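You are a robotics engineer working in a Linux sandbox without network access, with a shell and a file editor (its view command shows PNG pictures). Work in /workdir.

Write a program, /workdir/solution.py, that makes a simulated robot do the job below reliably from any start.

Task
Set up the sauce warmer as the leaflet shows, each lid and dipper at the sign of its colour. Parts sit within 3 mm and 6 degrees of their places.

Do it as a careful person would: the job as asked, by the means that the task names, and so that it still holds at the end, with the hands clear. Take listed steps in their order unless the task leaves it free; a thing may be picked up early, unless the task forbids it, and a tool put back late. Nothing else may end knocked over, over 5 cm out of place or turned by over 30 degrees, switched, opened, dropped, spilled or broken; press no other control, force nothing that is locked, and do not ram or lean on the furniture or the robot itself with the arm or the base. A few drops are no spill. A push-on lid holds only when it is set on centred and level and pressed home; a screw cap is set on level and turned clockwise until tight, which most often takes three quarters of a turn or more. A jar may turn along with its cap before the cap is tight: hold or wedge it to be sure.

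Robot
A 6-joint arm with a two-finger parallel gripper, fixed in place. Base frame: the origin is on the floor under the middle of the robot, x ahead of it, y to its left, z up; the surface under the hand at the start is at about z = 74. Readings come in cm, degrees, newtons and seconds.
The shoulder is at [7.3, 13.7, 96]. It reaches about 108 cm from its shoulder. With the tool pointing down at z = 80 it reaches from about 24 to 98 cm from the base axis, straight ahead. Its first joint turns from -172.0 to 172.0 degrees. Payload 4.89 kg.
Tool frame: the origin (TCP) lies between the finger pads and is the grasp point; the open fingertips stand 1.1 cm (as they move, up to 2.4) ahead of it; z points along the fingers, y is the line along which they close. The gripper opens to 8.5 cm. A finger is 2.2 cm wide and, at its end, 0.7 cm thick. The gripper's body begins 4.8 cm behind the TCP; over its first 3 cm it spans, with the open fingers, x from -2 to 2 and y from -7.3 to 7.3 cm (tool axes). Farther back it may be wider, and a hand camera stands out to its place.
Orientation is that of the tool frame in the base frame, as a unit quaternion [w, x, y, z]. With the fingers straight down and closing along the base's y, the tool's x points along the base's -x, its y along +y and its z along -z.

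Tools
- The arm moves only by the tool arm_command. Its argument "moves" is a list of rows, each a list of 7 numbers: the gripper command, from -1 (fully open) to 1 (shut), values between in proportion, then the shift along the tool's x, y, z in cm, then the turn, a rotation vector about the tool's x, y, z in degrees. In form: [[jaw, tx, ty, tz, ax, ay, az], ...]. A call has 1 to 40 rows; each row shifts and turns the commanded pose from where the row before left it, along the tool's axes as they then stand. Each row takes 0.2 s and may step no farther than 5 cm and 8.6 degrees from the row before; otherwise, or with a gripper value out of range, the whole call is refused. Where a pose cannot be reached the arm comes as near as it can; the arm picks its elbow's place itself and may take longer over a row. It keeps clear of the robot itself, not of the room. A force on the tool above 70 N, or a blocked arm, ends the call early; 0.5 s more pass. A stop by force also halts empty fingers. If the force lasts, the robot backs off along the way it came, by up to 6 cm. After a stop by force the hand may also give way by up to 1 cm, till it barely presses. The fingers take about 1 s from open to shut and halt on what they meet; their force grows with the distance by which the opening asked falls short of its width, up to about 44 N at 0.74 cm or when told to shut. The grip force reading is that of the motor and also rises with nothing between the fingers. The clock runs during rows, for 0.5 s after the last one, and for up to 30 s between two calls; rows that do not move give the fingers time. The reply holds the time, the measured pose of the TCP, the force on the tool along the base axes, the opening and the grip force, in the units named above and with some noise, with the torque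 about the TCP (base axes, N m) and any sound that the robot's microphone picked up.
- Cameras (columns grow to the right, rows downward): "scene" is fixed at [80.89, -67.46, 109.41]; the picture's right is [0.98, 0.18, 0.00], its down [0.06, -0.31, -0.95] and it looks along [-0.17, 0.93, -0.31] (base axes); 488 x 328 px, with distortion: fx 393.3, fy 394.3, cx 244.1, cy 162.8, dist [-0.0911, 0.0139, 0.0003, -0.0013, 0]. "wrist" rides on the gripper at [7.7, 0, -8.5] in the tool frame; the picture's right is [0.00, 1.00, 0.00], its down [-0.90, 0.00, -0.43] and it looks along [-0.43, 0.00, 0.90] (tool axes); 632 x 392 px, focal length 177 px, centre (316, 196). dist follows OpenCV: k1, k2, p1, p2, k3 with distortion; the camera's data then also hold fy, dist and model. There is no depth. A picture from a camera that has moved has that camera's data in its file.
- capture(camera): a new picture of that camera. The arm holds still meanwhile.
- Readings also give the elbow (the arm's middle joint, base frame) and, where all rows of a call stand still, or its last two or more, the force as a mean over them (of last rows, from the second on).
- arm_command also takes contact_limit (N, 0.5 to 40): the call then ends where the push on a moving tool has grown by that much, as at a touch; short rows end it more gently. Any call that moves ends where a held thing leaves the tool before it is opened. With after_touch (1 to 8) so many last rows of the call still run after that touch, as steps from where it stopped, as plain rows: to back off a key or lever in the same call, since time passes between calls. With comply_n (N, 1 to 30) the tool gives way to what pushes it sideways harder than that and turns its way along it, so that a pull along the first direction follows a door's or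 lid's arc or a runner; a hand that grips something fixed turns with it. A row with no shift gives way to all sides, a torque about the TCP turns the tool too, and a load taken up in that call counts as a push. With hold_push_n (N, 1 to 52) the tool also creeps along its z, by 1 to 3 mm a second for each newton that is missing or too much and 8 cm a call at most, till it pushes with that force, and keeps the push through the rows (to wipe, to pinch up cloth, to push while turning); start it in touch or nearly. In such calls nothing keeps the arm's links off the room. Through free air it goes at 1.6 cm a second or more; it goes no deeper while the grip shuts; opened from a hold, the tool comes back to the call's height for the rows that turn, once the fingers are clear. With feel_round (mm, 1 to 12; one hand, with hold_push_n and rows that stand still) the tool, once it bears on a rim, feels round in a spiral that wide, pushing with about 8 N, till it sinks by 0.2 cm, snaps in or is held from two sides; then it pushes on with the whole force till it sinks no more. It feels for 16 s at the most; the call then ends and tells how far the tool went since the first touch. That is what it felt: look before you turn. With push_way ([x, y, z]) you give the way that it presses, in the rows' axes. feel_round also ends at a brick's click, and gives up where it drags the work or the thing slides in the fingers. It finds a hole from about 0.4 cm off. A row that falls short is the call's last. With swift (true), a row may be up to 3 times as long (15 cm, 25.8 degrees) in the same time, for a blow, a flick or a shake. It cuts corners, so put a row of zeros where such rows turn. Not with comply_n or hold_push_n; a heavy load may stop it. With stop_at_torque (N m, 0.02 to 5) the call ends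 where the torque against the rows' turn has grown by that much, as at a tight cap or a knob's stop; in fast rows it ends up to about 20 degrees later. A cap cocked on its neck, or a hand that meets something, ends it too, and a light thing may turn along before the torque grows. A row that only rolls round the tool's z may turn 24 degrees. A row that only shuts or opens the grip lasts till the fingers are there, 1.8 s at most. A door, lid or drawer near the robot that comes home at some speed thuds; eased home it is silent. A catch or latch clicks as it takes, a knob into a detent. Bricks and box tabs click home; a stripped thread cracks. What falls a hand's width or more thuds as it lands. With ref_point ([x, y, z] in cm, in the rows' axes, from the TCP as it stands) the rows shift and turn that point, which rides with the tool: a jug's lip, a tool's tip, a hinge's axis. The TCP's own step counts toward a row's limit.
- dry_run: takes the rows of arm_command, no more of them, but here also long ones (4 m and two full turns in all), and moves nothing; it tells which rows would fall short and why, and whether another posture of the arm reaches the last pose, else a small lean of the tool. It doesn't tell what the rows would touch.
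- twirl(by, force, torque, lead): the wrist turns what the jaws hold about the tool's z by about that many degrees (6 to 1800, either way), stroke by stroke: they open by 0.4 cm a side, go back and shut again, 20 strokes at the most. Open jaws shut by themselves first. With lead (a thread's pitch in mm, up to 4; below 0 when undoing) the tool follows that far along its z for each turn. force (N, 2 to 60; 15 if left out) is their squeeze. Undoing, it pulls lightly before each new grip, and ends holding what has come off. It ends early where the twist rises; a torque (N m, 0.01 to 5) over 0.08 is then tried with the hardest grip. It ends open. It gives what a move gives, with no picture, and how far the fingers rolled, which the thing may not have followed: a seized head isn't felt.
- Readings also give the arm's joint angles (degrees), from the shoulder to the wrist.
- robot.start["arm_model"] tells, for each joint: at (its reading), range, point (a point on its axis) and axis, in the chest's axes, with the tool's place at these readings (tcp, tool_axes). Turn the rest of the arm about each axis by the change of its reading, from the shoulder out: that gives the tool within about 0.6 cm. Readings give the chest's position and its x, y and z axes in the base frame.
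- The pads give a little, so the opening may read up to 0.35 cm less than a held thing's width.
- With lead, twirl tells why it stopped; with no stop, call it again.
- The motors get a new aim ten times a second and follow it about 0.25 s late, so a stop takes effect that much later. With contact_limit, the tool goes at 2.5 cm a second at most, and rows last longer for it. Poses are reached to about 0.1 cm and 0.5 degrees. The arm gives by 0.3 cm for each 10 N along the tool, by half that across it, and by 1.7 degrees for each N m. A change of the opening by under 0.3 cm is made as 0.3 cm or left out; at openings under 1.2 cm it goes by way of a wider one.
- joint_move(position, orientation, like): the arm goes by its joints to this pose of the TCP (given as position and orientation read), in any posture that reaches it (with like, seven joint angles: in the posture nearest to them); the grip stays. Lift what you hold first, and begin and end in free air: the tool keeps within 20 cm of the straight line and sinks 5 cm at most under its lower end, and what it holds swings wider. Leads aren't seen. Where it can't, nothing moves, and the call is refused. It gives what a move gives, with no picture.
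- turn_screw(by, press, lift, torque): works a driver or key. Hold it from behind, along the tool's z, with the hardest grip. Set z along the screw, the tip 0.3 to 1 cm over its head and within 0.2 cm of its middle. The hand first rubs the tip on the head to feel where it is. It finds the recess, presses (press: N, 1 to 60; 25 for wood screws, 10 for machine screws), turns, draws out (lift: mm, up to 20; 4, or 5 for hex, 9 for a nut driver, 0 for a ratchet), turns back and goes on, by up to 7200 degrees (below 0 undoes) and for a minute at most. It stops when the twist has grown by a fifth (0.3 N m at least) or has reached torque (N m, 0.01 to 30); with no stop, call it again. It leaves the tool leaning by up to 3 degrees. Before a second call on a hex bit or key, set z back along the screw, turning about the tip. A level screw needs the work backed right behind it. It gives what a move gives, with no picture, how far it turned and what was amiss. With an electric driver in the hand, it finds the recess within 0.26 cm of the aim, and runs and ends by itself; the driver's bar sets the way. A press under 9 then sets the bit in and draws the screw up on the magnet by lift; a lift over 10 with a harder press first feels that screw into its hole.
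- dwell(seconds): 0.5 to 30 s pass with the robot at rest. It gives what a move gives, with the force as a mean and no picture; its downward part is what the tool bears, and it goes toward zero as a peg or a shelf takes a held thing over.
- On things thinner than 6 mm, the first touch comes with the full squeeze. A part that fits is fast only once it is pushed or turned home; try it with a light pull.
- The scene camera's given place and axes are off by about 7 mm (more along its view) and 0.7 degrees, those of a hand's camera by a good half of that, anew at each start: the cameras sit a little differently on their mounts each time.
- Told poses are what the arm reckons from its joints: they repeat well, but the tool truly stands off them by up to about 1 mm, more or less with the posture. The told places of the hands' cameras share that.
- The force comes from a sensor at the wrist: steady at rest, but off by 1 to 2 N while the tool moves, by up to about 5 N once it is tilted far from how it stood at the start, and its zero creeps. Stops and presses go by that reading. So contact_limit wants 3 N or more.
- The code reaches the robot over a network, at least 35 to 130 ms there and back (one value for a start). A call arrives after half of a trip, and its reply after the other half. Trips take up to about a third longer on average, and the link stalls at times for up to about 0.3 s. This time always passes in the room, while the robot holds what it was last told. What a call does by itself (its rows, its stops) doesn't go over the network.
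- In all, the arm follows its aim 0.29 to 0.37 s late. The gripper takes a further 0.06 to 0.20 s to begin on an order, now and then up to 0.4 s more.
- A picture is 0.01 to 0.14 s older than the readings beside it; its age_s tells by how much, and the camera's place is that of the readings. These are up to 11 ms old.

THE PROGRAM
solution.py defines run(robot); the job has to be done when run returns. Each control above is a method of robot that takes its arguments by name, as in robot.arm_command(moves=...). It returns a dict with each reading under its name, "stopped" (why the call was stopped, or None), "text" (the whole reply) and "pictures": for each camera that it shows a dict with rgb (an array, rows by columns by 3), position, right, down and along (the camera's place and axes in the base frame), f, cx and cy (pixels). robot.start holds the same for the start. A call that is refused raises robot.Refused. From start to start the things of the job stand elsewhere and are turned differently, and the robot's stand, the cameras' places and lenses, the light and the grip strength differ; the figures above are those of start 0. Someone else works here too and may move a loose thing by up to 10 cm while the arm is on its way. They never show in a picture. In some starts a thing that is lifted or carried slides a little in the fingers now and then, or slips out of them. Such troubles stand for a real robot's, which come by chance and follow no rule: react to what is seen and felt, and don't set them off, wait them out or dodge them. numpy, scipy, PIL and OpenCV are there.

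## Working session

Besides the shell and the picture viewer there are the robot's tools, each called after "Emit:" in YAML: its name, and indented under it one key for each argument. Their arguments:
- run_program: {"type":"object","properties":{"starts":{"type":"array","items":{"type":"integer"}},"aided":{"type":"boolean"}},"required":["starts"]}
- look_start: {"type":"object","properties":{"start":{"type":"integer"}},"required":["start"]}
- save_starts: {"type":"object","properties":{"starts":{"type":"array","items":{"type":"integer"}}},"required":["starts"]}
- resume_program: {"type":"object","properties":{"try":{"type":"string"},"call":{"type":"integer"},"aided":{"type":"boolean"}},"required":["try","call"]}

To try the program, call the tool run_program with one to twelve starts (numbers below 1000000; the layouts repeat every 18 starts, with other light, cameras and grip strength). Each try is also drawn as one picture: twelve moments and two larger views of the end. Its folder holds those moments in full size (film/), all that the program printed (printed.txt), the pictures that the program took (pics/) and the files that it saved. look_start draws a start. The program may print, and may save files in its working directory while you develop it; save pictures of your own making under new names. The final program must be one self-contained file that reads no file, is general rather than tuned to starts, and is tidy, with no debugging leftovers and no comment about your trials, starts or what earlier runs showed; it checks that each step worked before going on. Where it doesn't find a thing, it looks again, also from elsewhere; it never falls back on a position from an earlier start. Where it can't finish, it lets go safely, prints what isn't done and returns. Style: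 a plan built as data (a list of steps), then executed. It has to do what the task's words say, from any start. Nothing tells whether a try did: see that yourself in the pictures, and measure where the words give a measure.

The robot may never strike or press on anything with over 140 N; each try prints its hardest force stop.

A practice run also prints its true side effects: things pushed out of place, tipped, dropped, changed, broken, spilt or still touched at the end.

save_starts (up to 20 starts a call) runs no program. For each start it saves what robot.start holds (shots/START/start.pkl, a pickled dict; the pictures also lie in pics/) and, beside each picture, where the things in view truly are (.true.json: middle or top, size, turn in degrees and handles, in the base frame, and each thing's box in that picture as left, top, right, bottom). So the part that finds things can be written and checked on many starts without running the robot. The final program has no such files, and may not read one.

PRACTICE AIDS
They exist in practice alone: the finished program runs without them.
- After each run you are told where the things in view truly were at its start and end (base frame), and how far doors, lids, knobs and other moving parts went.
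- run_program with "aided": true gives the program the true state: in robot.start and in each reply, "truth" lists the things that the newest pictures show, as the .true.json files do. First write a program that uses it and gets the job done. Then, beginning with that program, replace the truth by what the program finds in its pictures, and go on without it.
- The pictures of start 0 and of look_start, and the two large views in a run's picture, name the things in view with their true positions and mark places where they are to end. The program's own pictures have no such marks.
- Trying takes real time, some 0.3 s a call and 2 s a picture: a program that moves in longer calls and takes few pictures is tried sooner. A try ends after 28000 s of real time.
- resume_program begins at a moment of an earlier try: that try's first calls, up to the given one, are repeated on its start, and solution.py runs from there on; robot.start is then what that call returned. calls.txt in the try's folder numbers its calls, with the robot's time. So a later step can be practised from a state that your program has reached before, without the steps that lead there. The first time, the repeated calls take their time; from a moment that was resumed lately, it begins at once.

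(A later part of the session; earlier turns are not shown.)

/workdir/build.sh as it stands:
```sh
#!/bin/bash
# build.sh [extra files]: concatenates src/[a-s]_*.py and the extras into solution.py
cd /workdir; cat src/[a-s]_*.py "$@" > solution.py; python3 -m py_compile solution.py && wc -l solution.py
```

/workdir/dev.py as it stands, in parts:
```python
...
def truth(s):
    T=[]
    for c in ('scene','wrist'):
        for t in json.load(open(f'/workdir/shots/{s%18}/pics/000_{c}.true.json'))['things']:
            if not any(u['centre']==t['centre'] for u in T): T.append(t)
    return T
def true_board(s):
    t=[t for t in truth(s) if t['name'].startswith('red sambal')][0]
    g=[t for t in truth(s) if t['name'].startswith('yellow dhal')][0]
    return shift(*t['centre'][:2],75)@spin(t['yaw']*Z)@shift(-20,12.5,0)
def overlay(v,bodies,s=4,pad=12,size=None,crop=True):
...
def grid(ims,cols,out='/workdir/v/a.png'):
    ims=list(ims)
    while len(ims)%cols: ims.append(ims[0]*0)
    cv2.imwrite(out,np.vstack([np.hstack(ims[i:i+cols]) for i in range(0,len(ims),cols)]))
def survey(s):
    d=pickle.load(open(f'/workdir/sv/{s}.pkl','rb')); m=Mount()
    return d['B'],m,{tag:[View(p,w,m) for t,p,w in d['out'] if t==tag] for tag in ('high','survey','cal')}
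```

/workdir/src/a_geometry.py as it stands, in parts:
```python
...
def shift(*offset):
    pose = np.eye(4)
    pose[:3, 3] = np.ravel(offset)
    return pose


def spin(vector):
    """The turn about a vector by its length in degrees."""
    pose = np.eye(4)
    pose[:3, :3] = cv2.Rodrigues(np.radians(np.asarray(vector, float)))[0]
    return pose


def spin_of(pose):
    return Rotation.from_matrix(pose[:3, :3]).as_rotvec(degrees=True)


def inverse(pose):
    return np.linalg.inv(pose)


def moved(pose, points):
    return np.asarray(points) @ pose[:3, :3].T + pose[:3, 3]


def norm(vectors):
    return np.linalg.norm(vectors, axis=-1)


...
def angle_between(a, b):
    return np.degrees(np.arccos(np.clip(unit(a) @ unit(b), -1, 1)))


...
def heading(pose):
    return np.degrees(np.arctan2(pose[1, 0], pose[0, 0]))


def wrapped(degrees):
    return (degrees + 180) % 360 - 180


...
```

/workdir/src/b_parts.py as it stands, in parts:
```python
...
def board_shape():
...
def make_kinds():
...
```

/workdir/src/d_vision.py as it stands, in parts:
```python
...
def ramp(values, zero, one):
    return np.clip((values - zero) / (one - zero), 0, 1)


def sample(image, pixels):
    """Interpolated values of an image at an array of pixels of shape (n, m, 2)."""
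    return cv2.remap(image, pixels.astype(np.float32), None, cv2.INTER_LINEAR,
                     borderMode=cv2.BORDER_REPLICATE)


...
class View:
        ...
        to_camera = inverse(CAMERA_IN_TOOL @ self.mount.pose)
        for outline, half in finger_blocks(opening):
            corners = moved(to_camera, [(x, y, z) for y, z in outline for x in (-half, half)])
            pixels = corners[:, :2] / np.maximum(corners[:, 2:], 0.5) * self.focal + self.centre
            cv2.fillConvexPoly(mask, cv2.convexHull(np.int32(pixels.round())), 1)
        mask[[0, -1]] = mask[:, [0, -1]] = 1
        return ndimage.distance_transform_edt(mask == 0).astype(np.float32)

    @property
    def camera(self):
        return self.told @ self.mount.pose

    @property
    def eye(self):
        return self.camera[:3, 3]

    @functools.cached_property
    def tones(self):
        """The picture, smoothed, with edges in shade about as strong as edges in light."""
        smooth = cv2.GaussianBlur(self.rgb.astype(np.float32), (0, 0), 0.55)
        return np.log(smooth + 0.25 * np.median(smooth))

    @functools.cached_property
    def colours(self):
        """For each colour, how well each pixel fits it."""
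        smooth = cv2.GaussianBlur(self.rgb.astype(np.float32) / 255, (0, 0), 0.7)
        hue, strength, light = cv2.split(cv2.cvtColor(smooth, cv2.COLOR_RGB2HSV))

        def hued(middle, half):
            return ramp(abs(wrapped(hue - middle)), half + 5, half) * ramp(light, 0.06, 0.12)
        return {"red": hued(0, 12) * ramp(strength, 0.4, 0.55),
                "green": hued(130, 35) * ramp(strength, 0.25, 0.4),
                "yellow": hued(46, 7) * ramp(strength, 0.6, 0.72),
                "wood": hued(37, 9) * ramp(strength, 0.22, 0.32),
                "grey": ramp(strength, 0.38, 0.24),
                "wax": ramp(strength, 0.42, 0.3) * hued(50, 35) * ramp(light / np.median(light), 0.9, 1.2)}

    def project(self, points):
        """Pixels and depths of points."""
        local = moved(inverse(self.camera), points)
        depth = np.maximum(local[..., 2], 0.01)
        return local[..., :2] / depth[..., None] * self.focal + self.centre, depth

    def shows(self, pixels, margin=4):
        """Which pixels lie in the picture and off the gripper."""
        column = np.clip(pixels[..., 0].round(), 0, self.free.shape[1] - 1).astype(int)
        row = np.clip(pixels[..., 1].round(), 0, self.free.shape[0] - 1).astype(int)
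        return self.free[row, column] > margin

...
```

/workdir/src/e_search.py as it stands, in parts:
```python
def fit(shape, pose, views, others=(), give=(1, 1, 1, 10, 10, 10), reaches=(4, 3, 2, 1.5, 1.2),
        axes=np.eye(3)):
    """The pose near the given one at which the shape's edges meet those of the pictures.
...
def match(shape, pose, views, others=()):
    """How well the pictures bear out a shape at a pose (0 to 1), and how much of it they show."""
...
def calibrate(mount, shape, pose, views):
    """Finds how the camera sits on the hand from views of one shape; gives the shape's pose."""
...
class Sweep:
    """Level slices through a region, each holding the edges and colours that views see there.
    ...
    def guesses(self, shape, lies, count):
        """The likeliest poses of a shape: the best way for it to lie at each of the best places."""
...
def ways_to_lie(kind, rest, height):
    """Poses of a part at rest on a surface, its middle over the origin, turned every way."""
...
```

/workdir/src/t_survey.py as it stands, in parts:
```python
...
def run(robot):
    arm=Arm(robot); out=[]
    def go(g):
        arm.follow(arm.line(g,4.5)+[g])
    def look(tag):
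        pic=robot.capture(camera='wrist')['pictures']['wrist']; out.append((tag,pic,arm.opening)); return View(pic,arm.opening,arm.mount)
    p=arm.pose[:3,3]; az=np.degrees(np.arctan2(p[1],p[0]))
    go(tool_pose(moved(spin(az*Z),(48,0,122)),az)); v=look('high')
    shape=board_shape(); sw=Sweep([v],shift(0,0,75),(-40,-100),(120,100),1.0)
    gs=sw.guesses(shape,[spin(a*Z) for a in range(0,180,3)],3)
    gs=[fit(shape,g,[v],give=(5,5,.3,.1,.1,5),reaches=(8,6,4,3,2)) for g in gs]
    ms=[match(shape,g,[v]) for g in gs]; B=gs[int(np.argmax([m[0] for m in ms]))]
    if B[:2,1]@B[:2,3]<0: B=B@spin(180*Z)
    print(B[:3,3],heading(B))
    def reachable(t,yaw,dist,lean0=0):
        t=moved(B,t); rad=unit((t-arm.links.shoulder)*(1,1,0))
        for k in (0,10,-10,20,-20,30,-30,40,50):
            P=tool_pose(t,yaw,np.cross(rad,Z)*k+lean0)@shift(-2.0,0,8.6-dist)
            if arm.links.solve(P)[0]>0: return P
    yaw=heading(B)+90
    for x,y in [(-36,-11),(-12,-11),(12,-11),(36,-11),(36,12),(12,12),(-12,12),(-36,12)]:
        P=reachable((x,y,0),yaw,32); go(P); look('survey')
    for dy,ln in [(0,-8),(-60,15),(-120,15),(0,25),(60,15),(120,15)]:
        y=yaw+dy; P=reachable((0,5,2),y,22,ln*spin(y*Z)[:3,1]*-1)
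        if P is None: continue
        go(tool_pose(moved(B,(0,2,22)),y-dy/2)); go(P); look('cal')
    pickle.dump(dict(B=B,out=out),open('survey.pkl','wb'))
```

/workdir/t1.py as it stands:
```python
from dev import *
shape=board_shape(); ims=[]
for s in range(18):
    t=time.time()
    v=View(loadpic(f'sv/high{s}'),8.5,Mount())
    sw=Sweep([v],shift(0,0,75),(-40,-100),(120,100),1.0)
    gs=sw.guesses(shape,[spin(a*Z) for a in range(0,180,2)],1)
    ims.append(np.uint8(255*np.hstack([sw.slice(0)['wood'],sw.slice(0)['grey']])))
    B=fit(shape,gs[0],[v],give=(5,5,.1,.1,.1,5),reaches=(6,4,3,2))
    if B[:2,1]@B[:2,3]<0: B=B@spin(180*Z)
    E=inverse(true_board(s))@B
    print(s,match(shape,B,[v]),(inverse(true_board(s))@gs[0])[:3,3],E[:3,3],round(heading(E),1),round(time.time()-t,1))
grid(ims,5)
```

```bash
cd /workdir; python3 - <<'E'
s=open('src/d_vision.py').read()
s=s.replace('''        smooth = cv2.GaussianBlur(self.rgb.astype(np.float32) / 255, (0, 0), 0.7)
        hue, strength, light = cv2.split(cv2.cvtColor(smooth, cv2.COLOR_RGB2HSV))
''','''        hue, strength, light = cv2.split(self.hsv)
''')
s=s.replace('''    @functools.cached_property
    def colours(self):''','''    @property
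    def hsv(self):
        """Hue, saturation and brightness, without the cast that shows on the grey gripper."""
        gripper = self.rgb[ndimage.binary_erosion(self.free == 0, iterations=8)].mean(0)
        balanced = np.float32(self.rgb * (gripper[1] / gripper / 255))
        return cv2.cvtColor(cv2.GaussianBlur(balanced, (0, 0), 0.7), cv2.COLOR_RGB2HSV)

    @functools.cached_property
    def colours(self):''')
s=s.replace('"wood": hued(37, 9) * ramp(strength, 0.22, 0.32)','"wood": hued(39, 7) * ramp(strength, 0.18, 0.26)')
s=s.replace('"grey": ramp(strength, 0.38, 0.24)','"grey": ramp(strength, 0.28, 0.18)')
open('src/d_vision.py','w').write(s)
s=open('src/t_survey.py').read()
s=s.replace("range(0,180,3)],3)","range(0,180,2)],1)").replace("give=(5,5,.3,.1,.1,5),reaches=(8,6,4,3,2)","give=(5,5,.1,.1,.1,5),reaches=(6,4,3,2)")
open('src/t_survey.py','w').write(s)
E
python3 t1.py | cut -c1-200; ./build.sh src/t_survey.py
```

```text
0 (np.float64(0.6109802227364437), 0.9573170731707317) [-0.15  0.02  0.  ] [-0.17 -0.24 -0.18] -0.1 1.7
1 (np.float64(0.5144436827711892), 0.823170731707317) [4.5 0.  0. ] [ 3.92  0.38 -0.02] -0.3 1.7
2 (np.float64(0.6423150420376226), 0.8475609756097561) [0.55 0.44 0.  ] [ 0.56  0.13 -0.01] -0.3 1.2
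3 (np.float64(0.6357562806013927), 0.8963414634146342) [-0.15 -0.27  0.  ] [-0.72 -0.28  0.07] 0.2 1.1
4 (np.float64(0.6738324594500522), 1.0) [-0.5   0.09  0.  ] [ 0.01 -0.06 -0.2 ] -0.8 1.7
5 (np.float64(0.57454508125671), 1.0) [-0.17  0.3   0.  ] [-0.86  0.06  0.19] 0.4 1.6
6 (np.float64(0.7225470920504705), 0.7073170731707317) [-0.08 -0.76  0.  ] [-0.41 -0.71 -0.02] 0.1 1.1
7 (np.float64(0.612441958493229), 0.8719512195121951) [1.53 0.47 0.  ] [0.52 0.04 0.02] -0.4 1.4
8 (np.float64(0.5265749202656084), 0.8902439024390244) [ 3.81 -0.13  0.  ] [ 3.58 -0.05 -0.09] 0.6 1.6
9 (np.float64(0.5705440190507708), 0.8963414634146342) [ 0.06 -0.34  0.  ] [-0.38 -0.48 -0.07] -0.5 1.3
10 (np.float64(0.6477923069272572), 0.725609756097561) [0.5 0.  0. ] [ 0.25 -0.24  0.02] -0.0 1.5
11 (np.float64(0.6225753436738769), 0.8902439024390244) [-0.01  0.15  0.  ] [-0.02  0.09  0.11] -0.5 1.6
12 (np.float64(0.48543789218303063), 0.9451219512195121) [4.04 0.72 0.  ] [4.56 0.34 0.01] -0.0 1.2
13 (np.float64(0.7095925337657312), 0.8292682926829268) [-0.22 -0.9   0.  ] [ 0.14 -0.68 -0.08] 0.4 1.0
14 (np.float64(0.5748376174102323), 0.8475609756097561) [ 0.28 -0.82  0.  ] [-0.06 -0.17  0.1 ] -0.6 1.4
15 (np.float64(0.637770128859239), 0.9146341463414634) [0.42 0.29 0.  ] [ 0.05  0.61 -0.12] -0.0 1.4
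16 (np.float64(0.4360286447780673), 0.8963414634146342) [12.5  1.   0. ] [12.2   0.18  0.09] -0.7 1.3
17 (np.float64(0.3641894224868066), 0.9634146341463414) [-0.08 -1.04  0.  ] [ 0.21 -0.93 -0.11] 0.1 1.0
862 solution.py
```

Emit:
run_program:
  starts: [14]

```text
start 14: the program ran to its end; ended at 49 s after 36 calls; force stops 0; side effects: none; picture: runs/011_start14/film.png
truly, at the start (base frame, cm): warmer base middle [70.5, 23.0, 77.0], turned 139.0 degrees; warming candle middle [56.2, 16.2, 76.1], turned -132.0 degrees; sauce pot middle [32.3, 34.9, 77.6], turned -46.0 degrees; yellow knob lid middle [94.4, -13.2, 76.6], turned -46.0 degrees; yellow dipper middle [99.3, 4.8, 82.0], turned -149.0 degrees; yellow dhal sign middle [78.5, -14.8, 77.2], turned -46.0 degrees; warming candle middle [55.2, 1.3, 75.7], turned 67.0 degrees; sauce pot middle [39.0, 42.9, 77.6], turned 147.0 degrees; green knob lid middle [108.5, -4.9, 76.6], turned -105.0 degrees; green dipper middle [87.0, -6.7, 82.0], turned -46.0 degrees; green chutney sign middle [82.5, -11.0, 77.2], turned -46.0 degrees; warming candle middle [69.7, -0.1, 76.1], turned 114.0 degrees; sauce pot middle [48.6, 52.3, 77.6], turned -38.0 degrees; red knob lid middle [86.0, -21.1, 76.6], turned -46.0 degrees; red dipper middle [92.2, -1.7, 82.0], turned -46.0 degrees; red sambal sign middle [72.3, -8.3, 77.2], turned -46.0 degrees
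truly, at the end (base frame, cm): warmer base middle [70.5, 23.0, 77.0], turned 139.0 degrees; warming candle middle [56.2, 16.2, 76.1], turned -132.0 degrees; sauce pot middle [32.3, 34.9, 77.6], turned -46.0 degrees; yellow knob lid middle [94.4, -13.2, 76.6], turned -46.0 degrees; yellow dipper middle [99.3, 4.8, 82.0], turned -149.0 degrees; yellow dhal sign middle [78.5, -14.8, 77.2], turned -46.0 degrees; warming candle middle [55.2, 1.3, 75.7], turned 67.0 degrees; sauce pot middle [39.0, 42.9, 77.6], turned 147.0 degrees; green knob lid middle [108.5, -4.9, 76.6], turned -105.0 degrees; green dipper middle [87.0, -6.7, 82.0], turned -46.0 degrees; green chutney sign middle [82.5, -11.0, 77.2], turned -46.0 degrees; warming candle middle [69.7, -0.1, 76.1], turned 114.0 degrees; sauce pot middle [48.6, 52.3, 77.6], turned -38.0 degrees; red knob lid middle [86.0, -21.1, 76.6], turned -46.0 degrees; red dipper middle [92.2, -1.7, 82.0], turned -46.0 degrees; red sambal sign middle [72.3, -8.3, 77.2], turned -46.0 degrees
[67.23881457 14.6884062  75.0987313 ] -46.63661699901348
```

```bash
cd /workdir; cp runs/011_start14/survey.pkl sv/14.pkl
cat > t3.py <<'E'
from dev import *
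kinds=make_kinds(); board=board_shape(); out={}
for s in map(int,sys.argv[1:]):
    t=time.time()
    B,m,V=survey(s); S=V['survey']
    sw=Sweep(V['high']+S,B,(-80,-30),(80,30),0.7)
    B=sw.guesses(board,[spin(a*Z) for a in (-1,0,1)],1)[0]
    B=fit(board,B,S,give=(3,3,.5,.1,.1,3),reaches=(6,4,3,2))
    E=inverse(true_board(s))@B; t1=time.time()
    k=kinds['base']; sw=Sweep(S,B,(-40,-25),(40,25),0.4)
    gs=sw.guesses(k.shape,ways_to_lie(k,k.rests[0],0),3)
    gs=[fit(k.shape,g,S,give=(1,1,.5,.1,.1,5)) for g in gs]; ms=[match(k.shape,g,S)[0] for g in gs]
    P=gs[np.argmax(ms)]; t2=time.time()
    P=calibrate(m,k.shape,P,V['cal']+S); t3=time.time()
    tr=[t for t in truth(s) if t['name']=='warmer base'][0]
    B=fit(board,B,S,give=(3,3,.5,.1,.1,3),reaches=(3,2,1.5))
    E2=inverse(true_board(s))@B
    print(s,E[:3,3],E2[:3,3],np.array(ms),'base',P[:3,3]-tr['centre']+(0,0,2),round(wrapped(heading(P)-tr['yaw']),1),spin_of(P@spin(-heading(P)*Z))[:2],'mount',m.pose[:3,3],spin_of(m.pose),round(match(k.shape,P,V['cal'])[0],2),np.diff([t,t1,t2,t3]).round(1),flush=True)
    pickle.dump((B,P,m.pose),open(f'sv/cal{s}.pkl','wb'))
E
(python3 t3.py 0 1 2 3 4 5 6 7 8 > v/o1 2>&1 &  python3 t3.py 9 10 11 12 13 14 15 16 17 > v/o2 2>&1; wait); cat v/o1 v/o2
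```

```text
0 [ 0.09  0.15 -0.59] [-0.07 -0.05  0.07] [0.58 0.14 0.29] base [0.05 0.04 0.21] -0.2 [ 0.05 -0.16] mount [ 0.09 -0.33 -0.7 ] [-0.66  0.18 -0.52] 0.8 [1.3 6.4 2.8]
1 [-0.37  0.17 -0.15] [0.   0.06 0.09] [0.69 0.33 0.39] base [0.08 0.02 0.22] -0.1 [-0.06  0.03] mount [-0.13 -0.05 -0.3 ] [-0.13 -0.19 -0.33] 0.81 [0.9 6.6 2.6]
2 [0.16 0.21 0.06] [-0.03  0.09  0.07] [0.69 0.29 0.36] base [0.09 0.07 0.18] -0.2 [-0.08  0.08] mount [ 0.06  0.   -0.04] [ 0.17  0.22 -0.1 ] 0.77 [0.7 6.7 3.1]
3 [-0.42 -0.32  0.4 ] [-0.01  0.02  0.15] [0.65 0.31 0.36] base [0.01 0.02 0.25] 0.0 [-0.1   0.05] mount [-0.26  0.02  0.4 ] [-0.31 -0.25  0.18] 0.75 [0.6 6.9 3.2]
4 [ 0.08  0.3  -0.41] [-0.05  0.09  0.05] [0.64 0.36 0.16] base [-0.01  0.02  0.15] -0.3 [-0.12  0.11] mount [ 0.14 -0.08 -0.5 ] [-0.18  0.13 -0.48] 0.82 [0.6 6.1 2.5]
5 [-0.63 -0.14  0.7 ] [-0.06 -0.04  0.14] [0.69 0.34 0.39] base [0.09 0.04 0.24] 0.3 [-0.06  0.01] mount [-0.34 -0.09  0.59] [ 0.11 -0.39 -0.03] 0.8 [0.8 6.4 2.8]
6 [ 0.37 -0.14 -0.24] [-0.06 -0.02  0.12] [0.72 0.32 0.41] base [-0.05  0.01  0.24] 0.0 [-0.11  0.13] mount [ 0.39  0.1  -0.3 ] [-0.28  0.    0.08] 0.74 [0.7 6.4 3. ]
7 [0.12 0.11 0.17] [-0.02 -0.03  0.12] [0.52 0.23 0.3 ] base [-0.02 -0.04  0.23] -0.2 [-0.11  0.17] mount [ 0.02  0.03 -0.07] [ 0.27  0.18 -0.18] 0.64 [0.8 7.6 3. ]
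8 [ 0.04 -0.08 -0.53] [-0.04 -0.15  0.04] [0.65 0.31 0.36] base [0.02 0.07 0.18] 0.5 [-0.17  0.12] mount [ 0.16  0.28 -0.53] [ 0.17 -0.21  0.18] 0.74 [0.9 6.4 2.8]
9 [-0.24 -0.12 -0.03] [ 0.04 -0.03  0.09] [0.6  0.32 0.27] base [-0.09  0.01  0.24] -0.1 [-0.09  0.  ] mount [-0.12  0.23 -0.07] [ 0.16 -0.11 -0.43] 0.75 [1.  6.9 2.7]
10 [ 0.33 -0.08  0.2 ] [0.   0.06 0.06] [0.76 0.33 0.45] base [ 0.07 -0.02  0.18] 0.0 [-0.06  0.04] mount [0.25 0.1  0.19] [0.04 0.05 0.05] 0.78 [0.9 6.6 2.6]
11 [0.08 0.13 0.46] [-0.03  0.13  0.14] [0.69 0.38 0.29] base [0.02 0.06 0.25] -0.3 [-0.11  0.07] mount [ 0.09 -0.04  0.3 ] [ 0.16  0.1  -0.16] 0.78 [0.7 6.3 3.1]
12 [0.05 0.49 0.19] [0.02 0.15 0.19] [0.64 0.31 0.37] base [-0.    0.11  0.28] -0.2 [-0.02  0.05] mount [-0.23 -0.23 -0.15] [0.11 0.31 0.19] 0.74 [0.7 6.6 3.4]
13 [ 0.3  -0.14 -0.03] [-0.19 -0.03  0.09] [0.69 0.32 0.4 ] base [-0.15  0.05  0.23] 0.0 [-0.05  0.13] mount [ 0.36  0.2  -0.07] [0.11 0.08 0.29] 0.78 [0.7 6.3 3. ]
14 [-0.18 -0.21  0.46] [ 0.05  0.01 -0.01] [0.64 0.24 0.2 ] base [-0.09 -0.09  0.1 ] 0.3 [ 0.09 -0.02] mount [-0.13  0.11  0.58] [ 0.22 -0.05 -0.38] 0.77 [1.  6.6 3.4]
15 [-0.17  0.46 -0.3 ] [0.12 0.2  0.15] [0.56 0.29 0.15] base [0.06 0.12 0.25] -0.4 [-0.08  0.11] mount [-0.17  0.06 -0.53] [ 0.14 -0.29  0.31] 0.71 [1.  6.2 2.5]
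16 [-0.19  0.09  0.45] [-0.02  0.03  0.1 ] [0.56 0.31 0.32] base [0.01 0.05 0.2 ] -0.0 [-0.23  0.02] mount [-0.05 -0.37  0.34] [-0.33 -0.01 -0.55] 0.75 [0.9 7.7 3.1]
17 [-0.15 -0.5  -1.07] [-0.1  -0.32 -1.09] [0.64 0.27 0.15] base [-0.08  0.09  0.21] -0.1 [-0.15  0.19] mount [-0.14  0.58 -0.85] [-0.52 -0.02  0.09] 0.75 [0.8 6.2 2.5]
```

```bash
cd /workdir; cat > t4.py <<'E'
from dev import *
kinds=make_kinds()
TN={'candle':'warming candle','pot':'sauce pot','panel':'end panel','plate':'top plate'}
def tname(k,n):
    if k in TN: return n==TN[k]
    c,w=k.split(); return n.startswith(c) and n.endswith(w)
def load(s):
    B,m,V=survey(s); B,P,m.pose=pickle.load(open(f'sv/cal{s}.pkl','rb')); B[2,3]=P[2,3]-.1
    return B,P,V
def errors(s,name,k,g,B):
    T=[t for t in truth(s) if tname(name,t['name'])]; c=moved(g,k.shape.middle)
    if name=='panel': T=[dict(centre=moved(true_board(s),(21,y,4.6)),tilt=0,yaw=heading(true_board(s))) for y in (-2,10.9)]
    if not T: return 0.0,f'@{moved(inverse(B),c)}'
    t=min(T,key=lambda t:norm(c-t['centre'])); d=c-t['centre']
    tilt=angle_between(g[:3,2],Z); e=f"{d} t{tilt:.0f}/{t['tilt']}"
    if k.symmetry and t['tilt']<30: e+=f" y{wrapped((heading(g)-t['yaw'])*k.symmetry)/k.symmetry:.0f}"
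    return norm(d),e
if __name__=='__main__':
  for s in map(int,sys.argv[1:]):
    B,P,V=load(s); S=V['survey']; t=time.time()
    sw=Sweep(S,B,(-56,-25),(56,38)); others=[(kinds['base'].shape,P)]
    for name,k in kinds.items():
        if name=='base': continue
        n={'candle':3,'pot':3,'panel':2}.get(name,1); t=time.time()
        lies=[l for r in k.rests for h in ((0,-1) if name in('candle','pot') or 'lid' in name or r[0].any() else (0,)) for l in ways_to_lie(k,r,h)]
        gs=sw.guesses(k.shape,lies,n+2); t1=time.time()
        fs=[fit(k.shape,g,S,others) for g in gs]; ms=[match(k.shape,g,S,others)[0] for g in fs]
        print(s,name,f'{t1-t:.1f}s {time.time()-t1:.1f}s',' | '.join(f'{m:.2f} '+(e[1] if e[0]<2.5 else 'X') for m,e in zip(ms,[errors(s,name,k,g,B) for g in fs])),flush=True)
E
(python3 t4.py 0 > v/o1 2>&1 &  python3 t4.py 17 > v/o2 2>&1; wait); cat v/o1 v/o2
```

```text
0 candle 3.2s 0.3s 0.85 [0.02 0.09 0.22] t2/0 | 0.88 [0.12 0.11 0.24] t18/18 | 0.90 [0.12 0.1  0.22] t17/18 | 0.25 X | 0.28 X
0 panel 2.0s 0.3s 0.26 X | 0.53 X | 0.54 X | 0.52 X
0 plate 2.1s 0.9s 0.98 @[-25.48   0.     1.93] | 0.63 @[-25.48  -9.     1.93] | 0.62 @[-25.49   8.99   1.91]
0 pot 7.0s 0.3s 0.90 [0.08 0.04 0.23] t18/18 | 0.85 [0.1  0.04 0.16] t0/0 | 0.83 [0.06 0.01 0.15] t0/0 | 0.20 X | 0.16 X
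0 red lid 2.1s 0.2s 0.65 [0.01 0.12 0.22] t16/16 | 0.00 X | 0.00 X
0 red dipper 48.8s 0.2s 0.71 [0.09 0.09 0.15] t1/0 y2 | 0.48 X | 0.47 X
0 red sign 0.2s 0.1s 0.70 [ 0.09  0.13 -0.04] t2/0 y0 | 0.00 X | 0.00 X
0 green lid 2.0s 0.1s 0.60 [0.1  0.04 0.11] t14/15
0 green dipper 45.6s 0.4s 0.67 [0.11 0.18 0.24] t1/0 y-4 | 0.48 X | 0.33 X
0 green sign 0.3s 0.2s 0.64 [-0.02  0.05  0.28] t1/0 y0 | 0.00 X | 0.01 X
0 yellow lid 2.2s 0.2s 0.70 [0.   0.06 0.11] t14/16 | 0.07 X
0 yellow dipper 51.9s 0.2s 0.35 X | 0.40 X | 0.43 X
0 yellow sign 0.2s 0.2s 0.77 [ 0.27  0.05 -0.23] t2/0 y1 | 0.00 X | 0.01 X
17 candle 3.4s 0.4s 0.83 [-0.04  0.05  0.24] t3/0 | 0.59 [-0.01  0.06  0.22] t3/0 | 0.67 [0.02 0.06 0.24] t3/0 | 0.35 X | 0.30 X
17 panel 2.3s 0.7s 0.13 X | 0.53 X | 0.55 X | 0.18 X
17 plate 1.9s 0.8s 0.90 @[-25.41   0.56   1.94] | 0.56 @[-25.49  -8.45   1.93] | 0.52 @[-25.34   9.55   1.93]
17 pot 6.9s 0.5s 0.73 [-0.01  0.03  0.23] t14/13 | 0.39 [ 0.58 -0.33 -0.33] t13/0 | 0.75 [-0.05  0.01  0.08] t17/15 | 0.20 X | 0.17 X
17 red lid 2.3s 0.3s 0.71 [-0.09  0.05  0.13] t1/0 | 0.00 X | 0.01 X
17 red dipper 51.5s 0.4s 0.56 [0.09 0.   0.01] t1/0 y1 | 0.44 X | 0.43 X
17 red sign 0.2s 0.3s 0.69 [-0.09  0.05 -0.02] t1/0 y1 | 0.00 X | 0.00 X
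17 green lid 3.0s 0.2s 0.58 [-0.07 -0.05  0.07] t16/16
17 green dipper 48.5s 0.4s 0.52 [-0.18 -0.03  0.1 ] t0/0 y-5 | 0.36 X | 0.28 X
17 green sign 0.2s 0.4s 0.59 [ 0.09  0.05 -0.03] t3/0 y1 | 0.08 X | 0.08 X
17 yellow lid 2.6s 0.2s 0.60 [-0.14  0.02  0.13] t13/15 | 0.03 X
17 yellow dipper 59.6s 0.2s 0.42 X | 0.40 X | 0.27 X
17 yellow sign 0.2s 0.2s 0.68 [ 0.02 -0.04  0.25] t2/0 y0 | 0.00 X | 0.00 X
```

```bash
cd /workdir; cat > t5.py <<'E'
from t4 import *
ims=[]
for s in (0,17,9):
    B,P,V=load(s); k=kinds['panel']; TB=true_board(s)
    ps=[fit(k.shape,TB@shift(21,y,.2),V['survey'],give=(1,1,.3,1,1,3)) for y in (-2,10.9)]
    print([(moved(inverse(B),p[:3,3]),match(k.shape,p,V['survey'])) for p in ps])
    for i in (2,3,4,5): ims.append(overlay(V['survey'][i],[(k.shape,p) for p in ps],size=(390,400)))
grid(ims,4)
E
python3 t5.py
```

```text
[(array([20.7 , -2.  ,  0.02]), (np.float64(0.6510376303496653), 3.2044444444444444)), (array([20.5 , 10.76,  0.15]), (np.float64(0.6956004479529044), 3.671111111111111))]
[(array([21.09, -1.94,  0.03]), (np.float64(0.5947017230570778), 3.3955555555555557)), (array([20.77, 10.83,  0.03]), (np.float64(0.560229708579628), 3.508888888888889))]
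[(array([20.85, -1.96,  0.09]), (np.float64(0.5945021403849212), 3.3022222222222224)), (array([20.9 , 10.85,  0.1 ]), (np.float64(0.5638645132929342), 3.471111111111111))]
```

View /workdir/v/a.png

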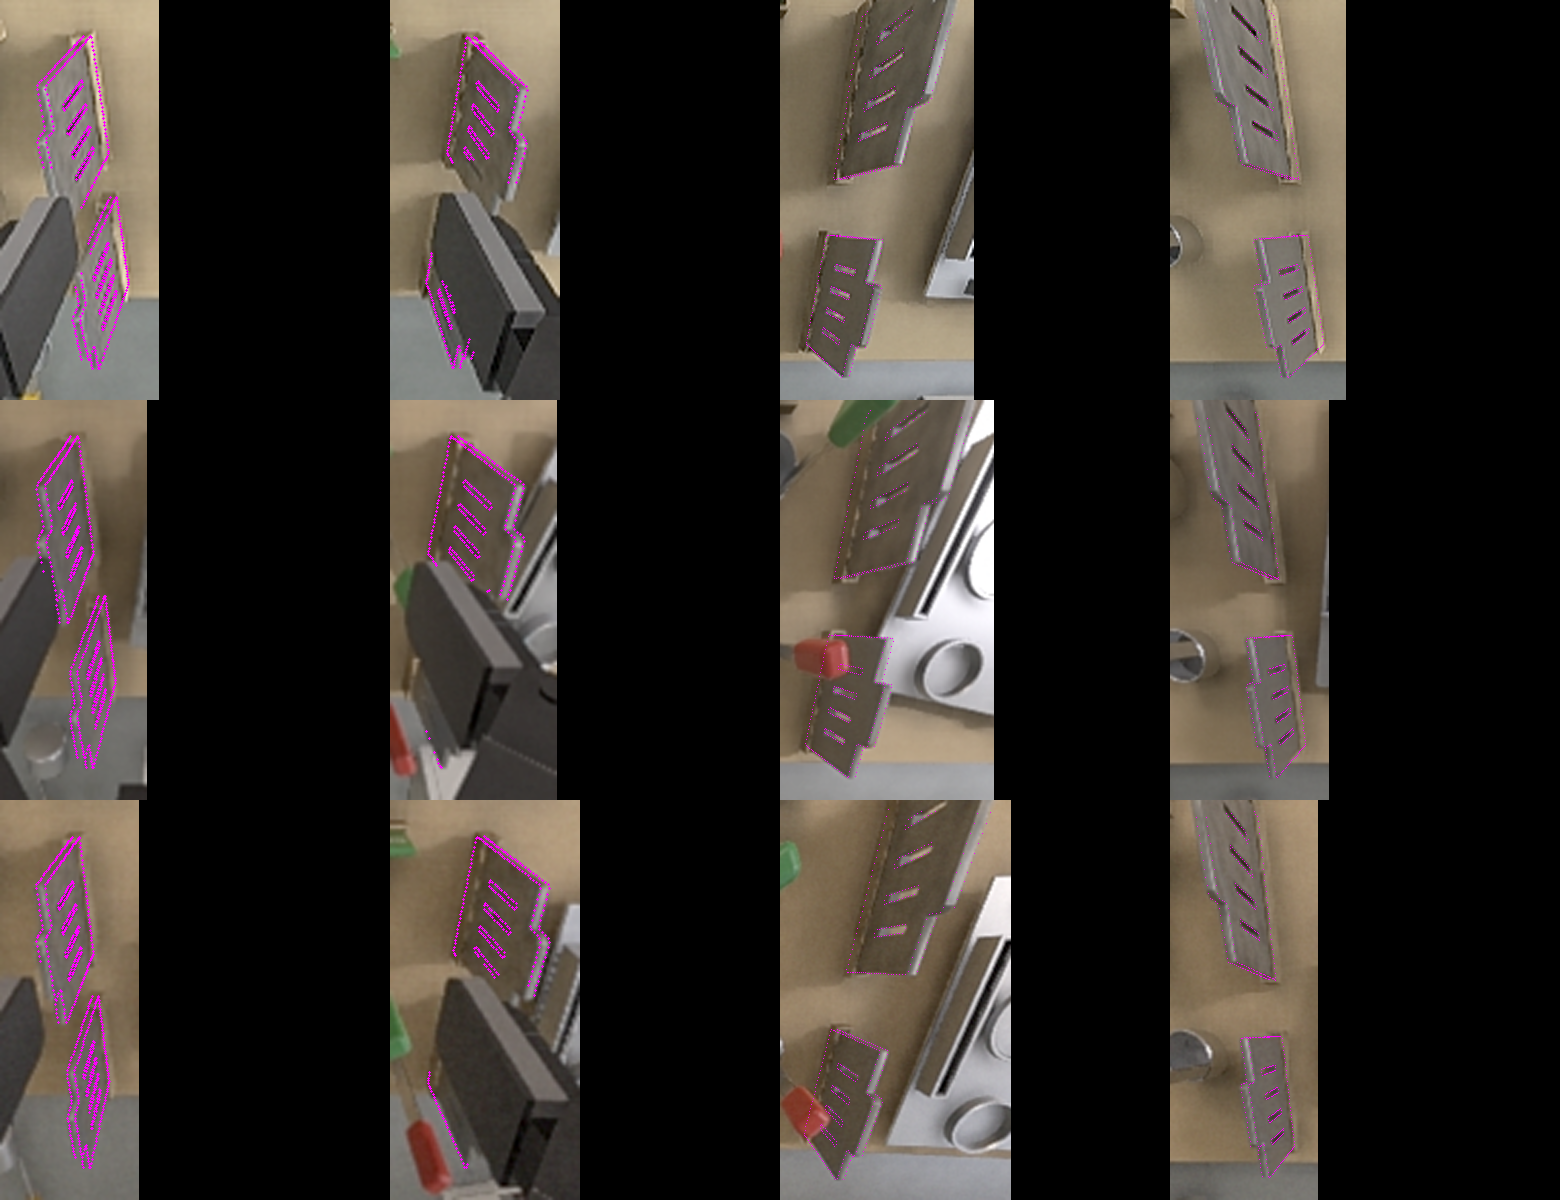

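```bash
cd /workdir; cat > t6.py <<'E'
from t4 import *
st={}
for s in range(18):
    B,P,V=load(s); S=V['survey']; H=[v.hsv for v in S]
    def add(n,pts):
        for v,h in zip(S,H):
            px,d=v.project(pts); ok=v.shows(px)&(d<36)
            if ok.sum()>len(pts)/2:
                a=sample(h,px[ok][None])[0]; a[:,0]=wrapped(a[:,0]-60)+60; a[:,2]/=np.median(h[...,2]); st.setdefault(n,[]).append(np.median(a,0))
    for t in truth(s):
        for n,k in kinds.items():
            if n not in('base','panel') and tname(n,t['name']) and t['tilt']<3:
                p=shift(t['centre'])@spin(t['yaw']*Z)@shift(-k.shape.middle)@shift(0,0,.15)
                for c,pts in k.shape.patches.items(): add(n+' '+c,moved(p,pts))
    add('wood',moved(B,[(x,y,0) for x in range(-15,15,2) for y in (-14,-10,-6)]))
    add('table',moved(B,[(x,y,-1) for x in range(20,50,3) for y in (20,22)]))
    add('base',moved(P,kinds['base'].shape.patches['grey']))
    for y in (-2,10.9): add('paneltop',moved(B,[(21,y+d,9.2) for d in (-1,0,1)]+[(21,y+d,8) for d in (-3,3,-4,4)]))
for n,a in sorted(st.items()):
    q=np.percentile(a,[3,15,50,85,97],axis=0); print(f'{n:22s}',q[:,0].round(),q[:,1],q[:,2])
E
python3 t6.py
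```

```text
base                   [171. 197. 214. 223. 226.] [0.02 0.03 0.07 0.12 0.15] [0.72 0.75 0.97 1.86 2.32]
candle wax             [ 37.  44.  52.  73. 152.] [0.02 0.04 0.06 0.09 0.11] [1.5  1.62 1.77 1.98 2.19]
green dipper green     [109. 114. 126. 130. 132.] [0.46 0.5  0.53 0.55 0.56] [0.6  0.71 0.86 1.06 1.16]
green lid green        [126. 127. 129. 130. 130.] [0.43 0.46 0.49 0.52 0.53] [0.61 0.75 0.89 0.97 1.01]
green lid grey         [ 95. 111. 159. 192. 202.] [0.03 0.04 0.04 0.06 0.07] [0.71 0.76 0.89 1.03 1.07]
green sign green       [ 97. 101. 106. 112. 116.] [0.39 0.41 0.43 0.45 0.47] [0.72 0.78 0.85 0.92 0.97]
paneltop               [ 33.  39.  49. 144. 197.] [0.02 0.04 0.06 0.13 0.19] [0.62 0.69 0.77 0.89 1.02]
pot grey               [207. 213. 219. 225. 229.] [0.04 0.06 0.09 0.13 0.16] [1.02 1.19 1.52 2.11 2.41]
red dipper red         [3. 3. 4. 6. 8.] [0.69 0.74 0.77 0.81 0.83] [0.81 0.96 1.13 1.44 1.69]
red lid grey           [ -9.   6.  31. 207. 213.] [0.02 0.03 0.04 0.09 0.12] [0.65 0.71 0.83 1.03 1.1 ]
red lid red            [2. 2. 3. 3. 4.] [0.69 0.7  0.73 0.75 0.77] [1.01 1.1  1.23 1.37 1.43]
red sign red           [ 6.  7.  8. 10. 11.] [0.59 0.62 0.67 0.72 0.75] [1.06 1.1  1.2  1.31 1.43]
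table                  [184. 184. 184. 184. 184.] [0.06 0.06 0.06 0.06 0.06] [0.82 0.82 0.82 0.82 0.82]
wood                   [36. 37. 38. 39. 41.] [0.24 0.27 0.32 0.34 0.35] [1.23 1.3  1.44 1.65 1.75]
yellow dipper yellow   [43. 44. 46. 47. 48.] [0.82 0.83 0.86 0.88 0.89] [1.2  1.4  1.54 1.76 1.98]
yellow lid grey        [ 31.  43.  74. 199. 217.] [0.02 0.03 0.04 0.08 0.12] [0.6  0.74 0.87 1.04 1.16]
yellow lid yellow      [43. 43. 44. 45. 45.] [0.73 0.74 0.79 0.82 0.83] [0.88 1.03 1.32 1.52 1.67]
yellow sign yellow     [42. 43. 44. 45. 45.] [0.68 0.7  0.73 0.75 0.77] [1.24 1.35 1.45 1.62 1.69]
```

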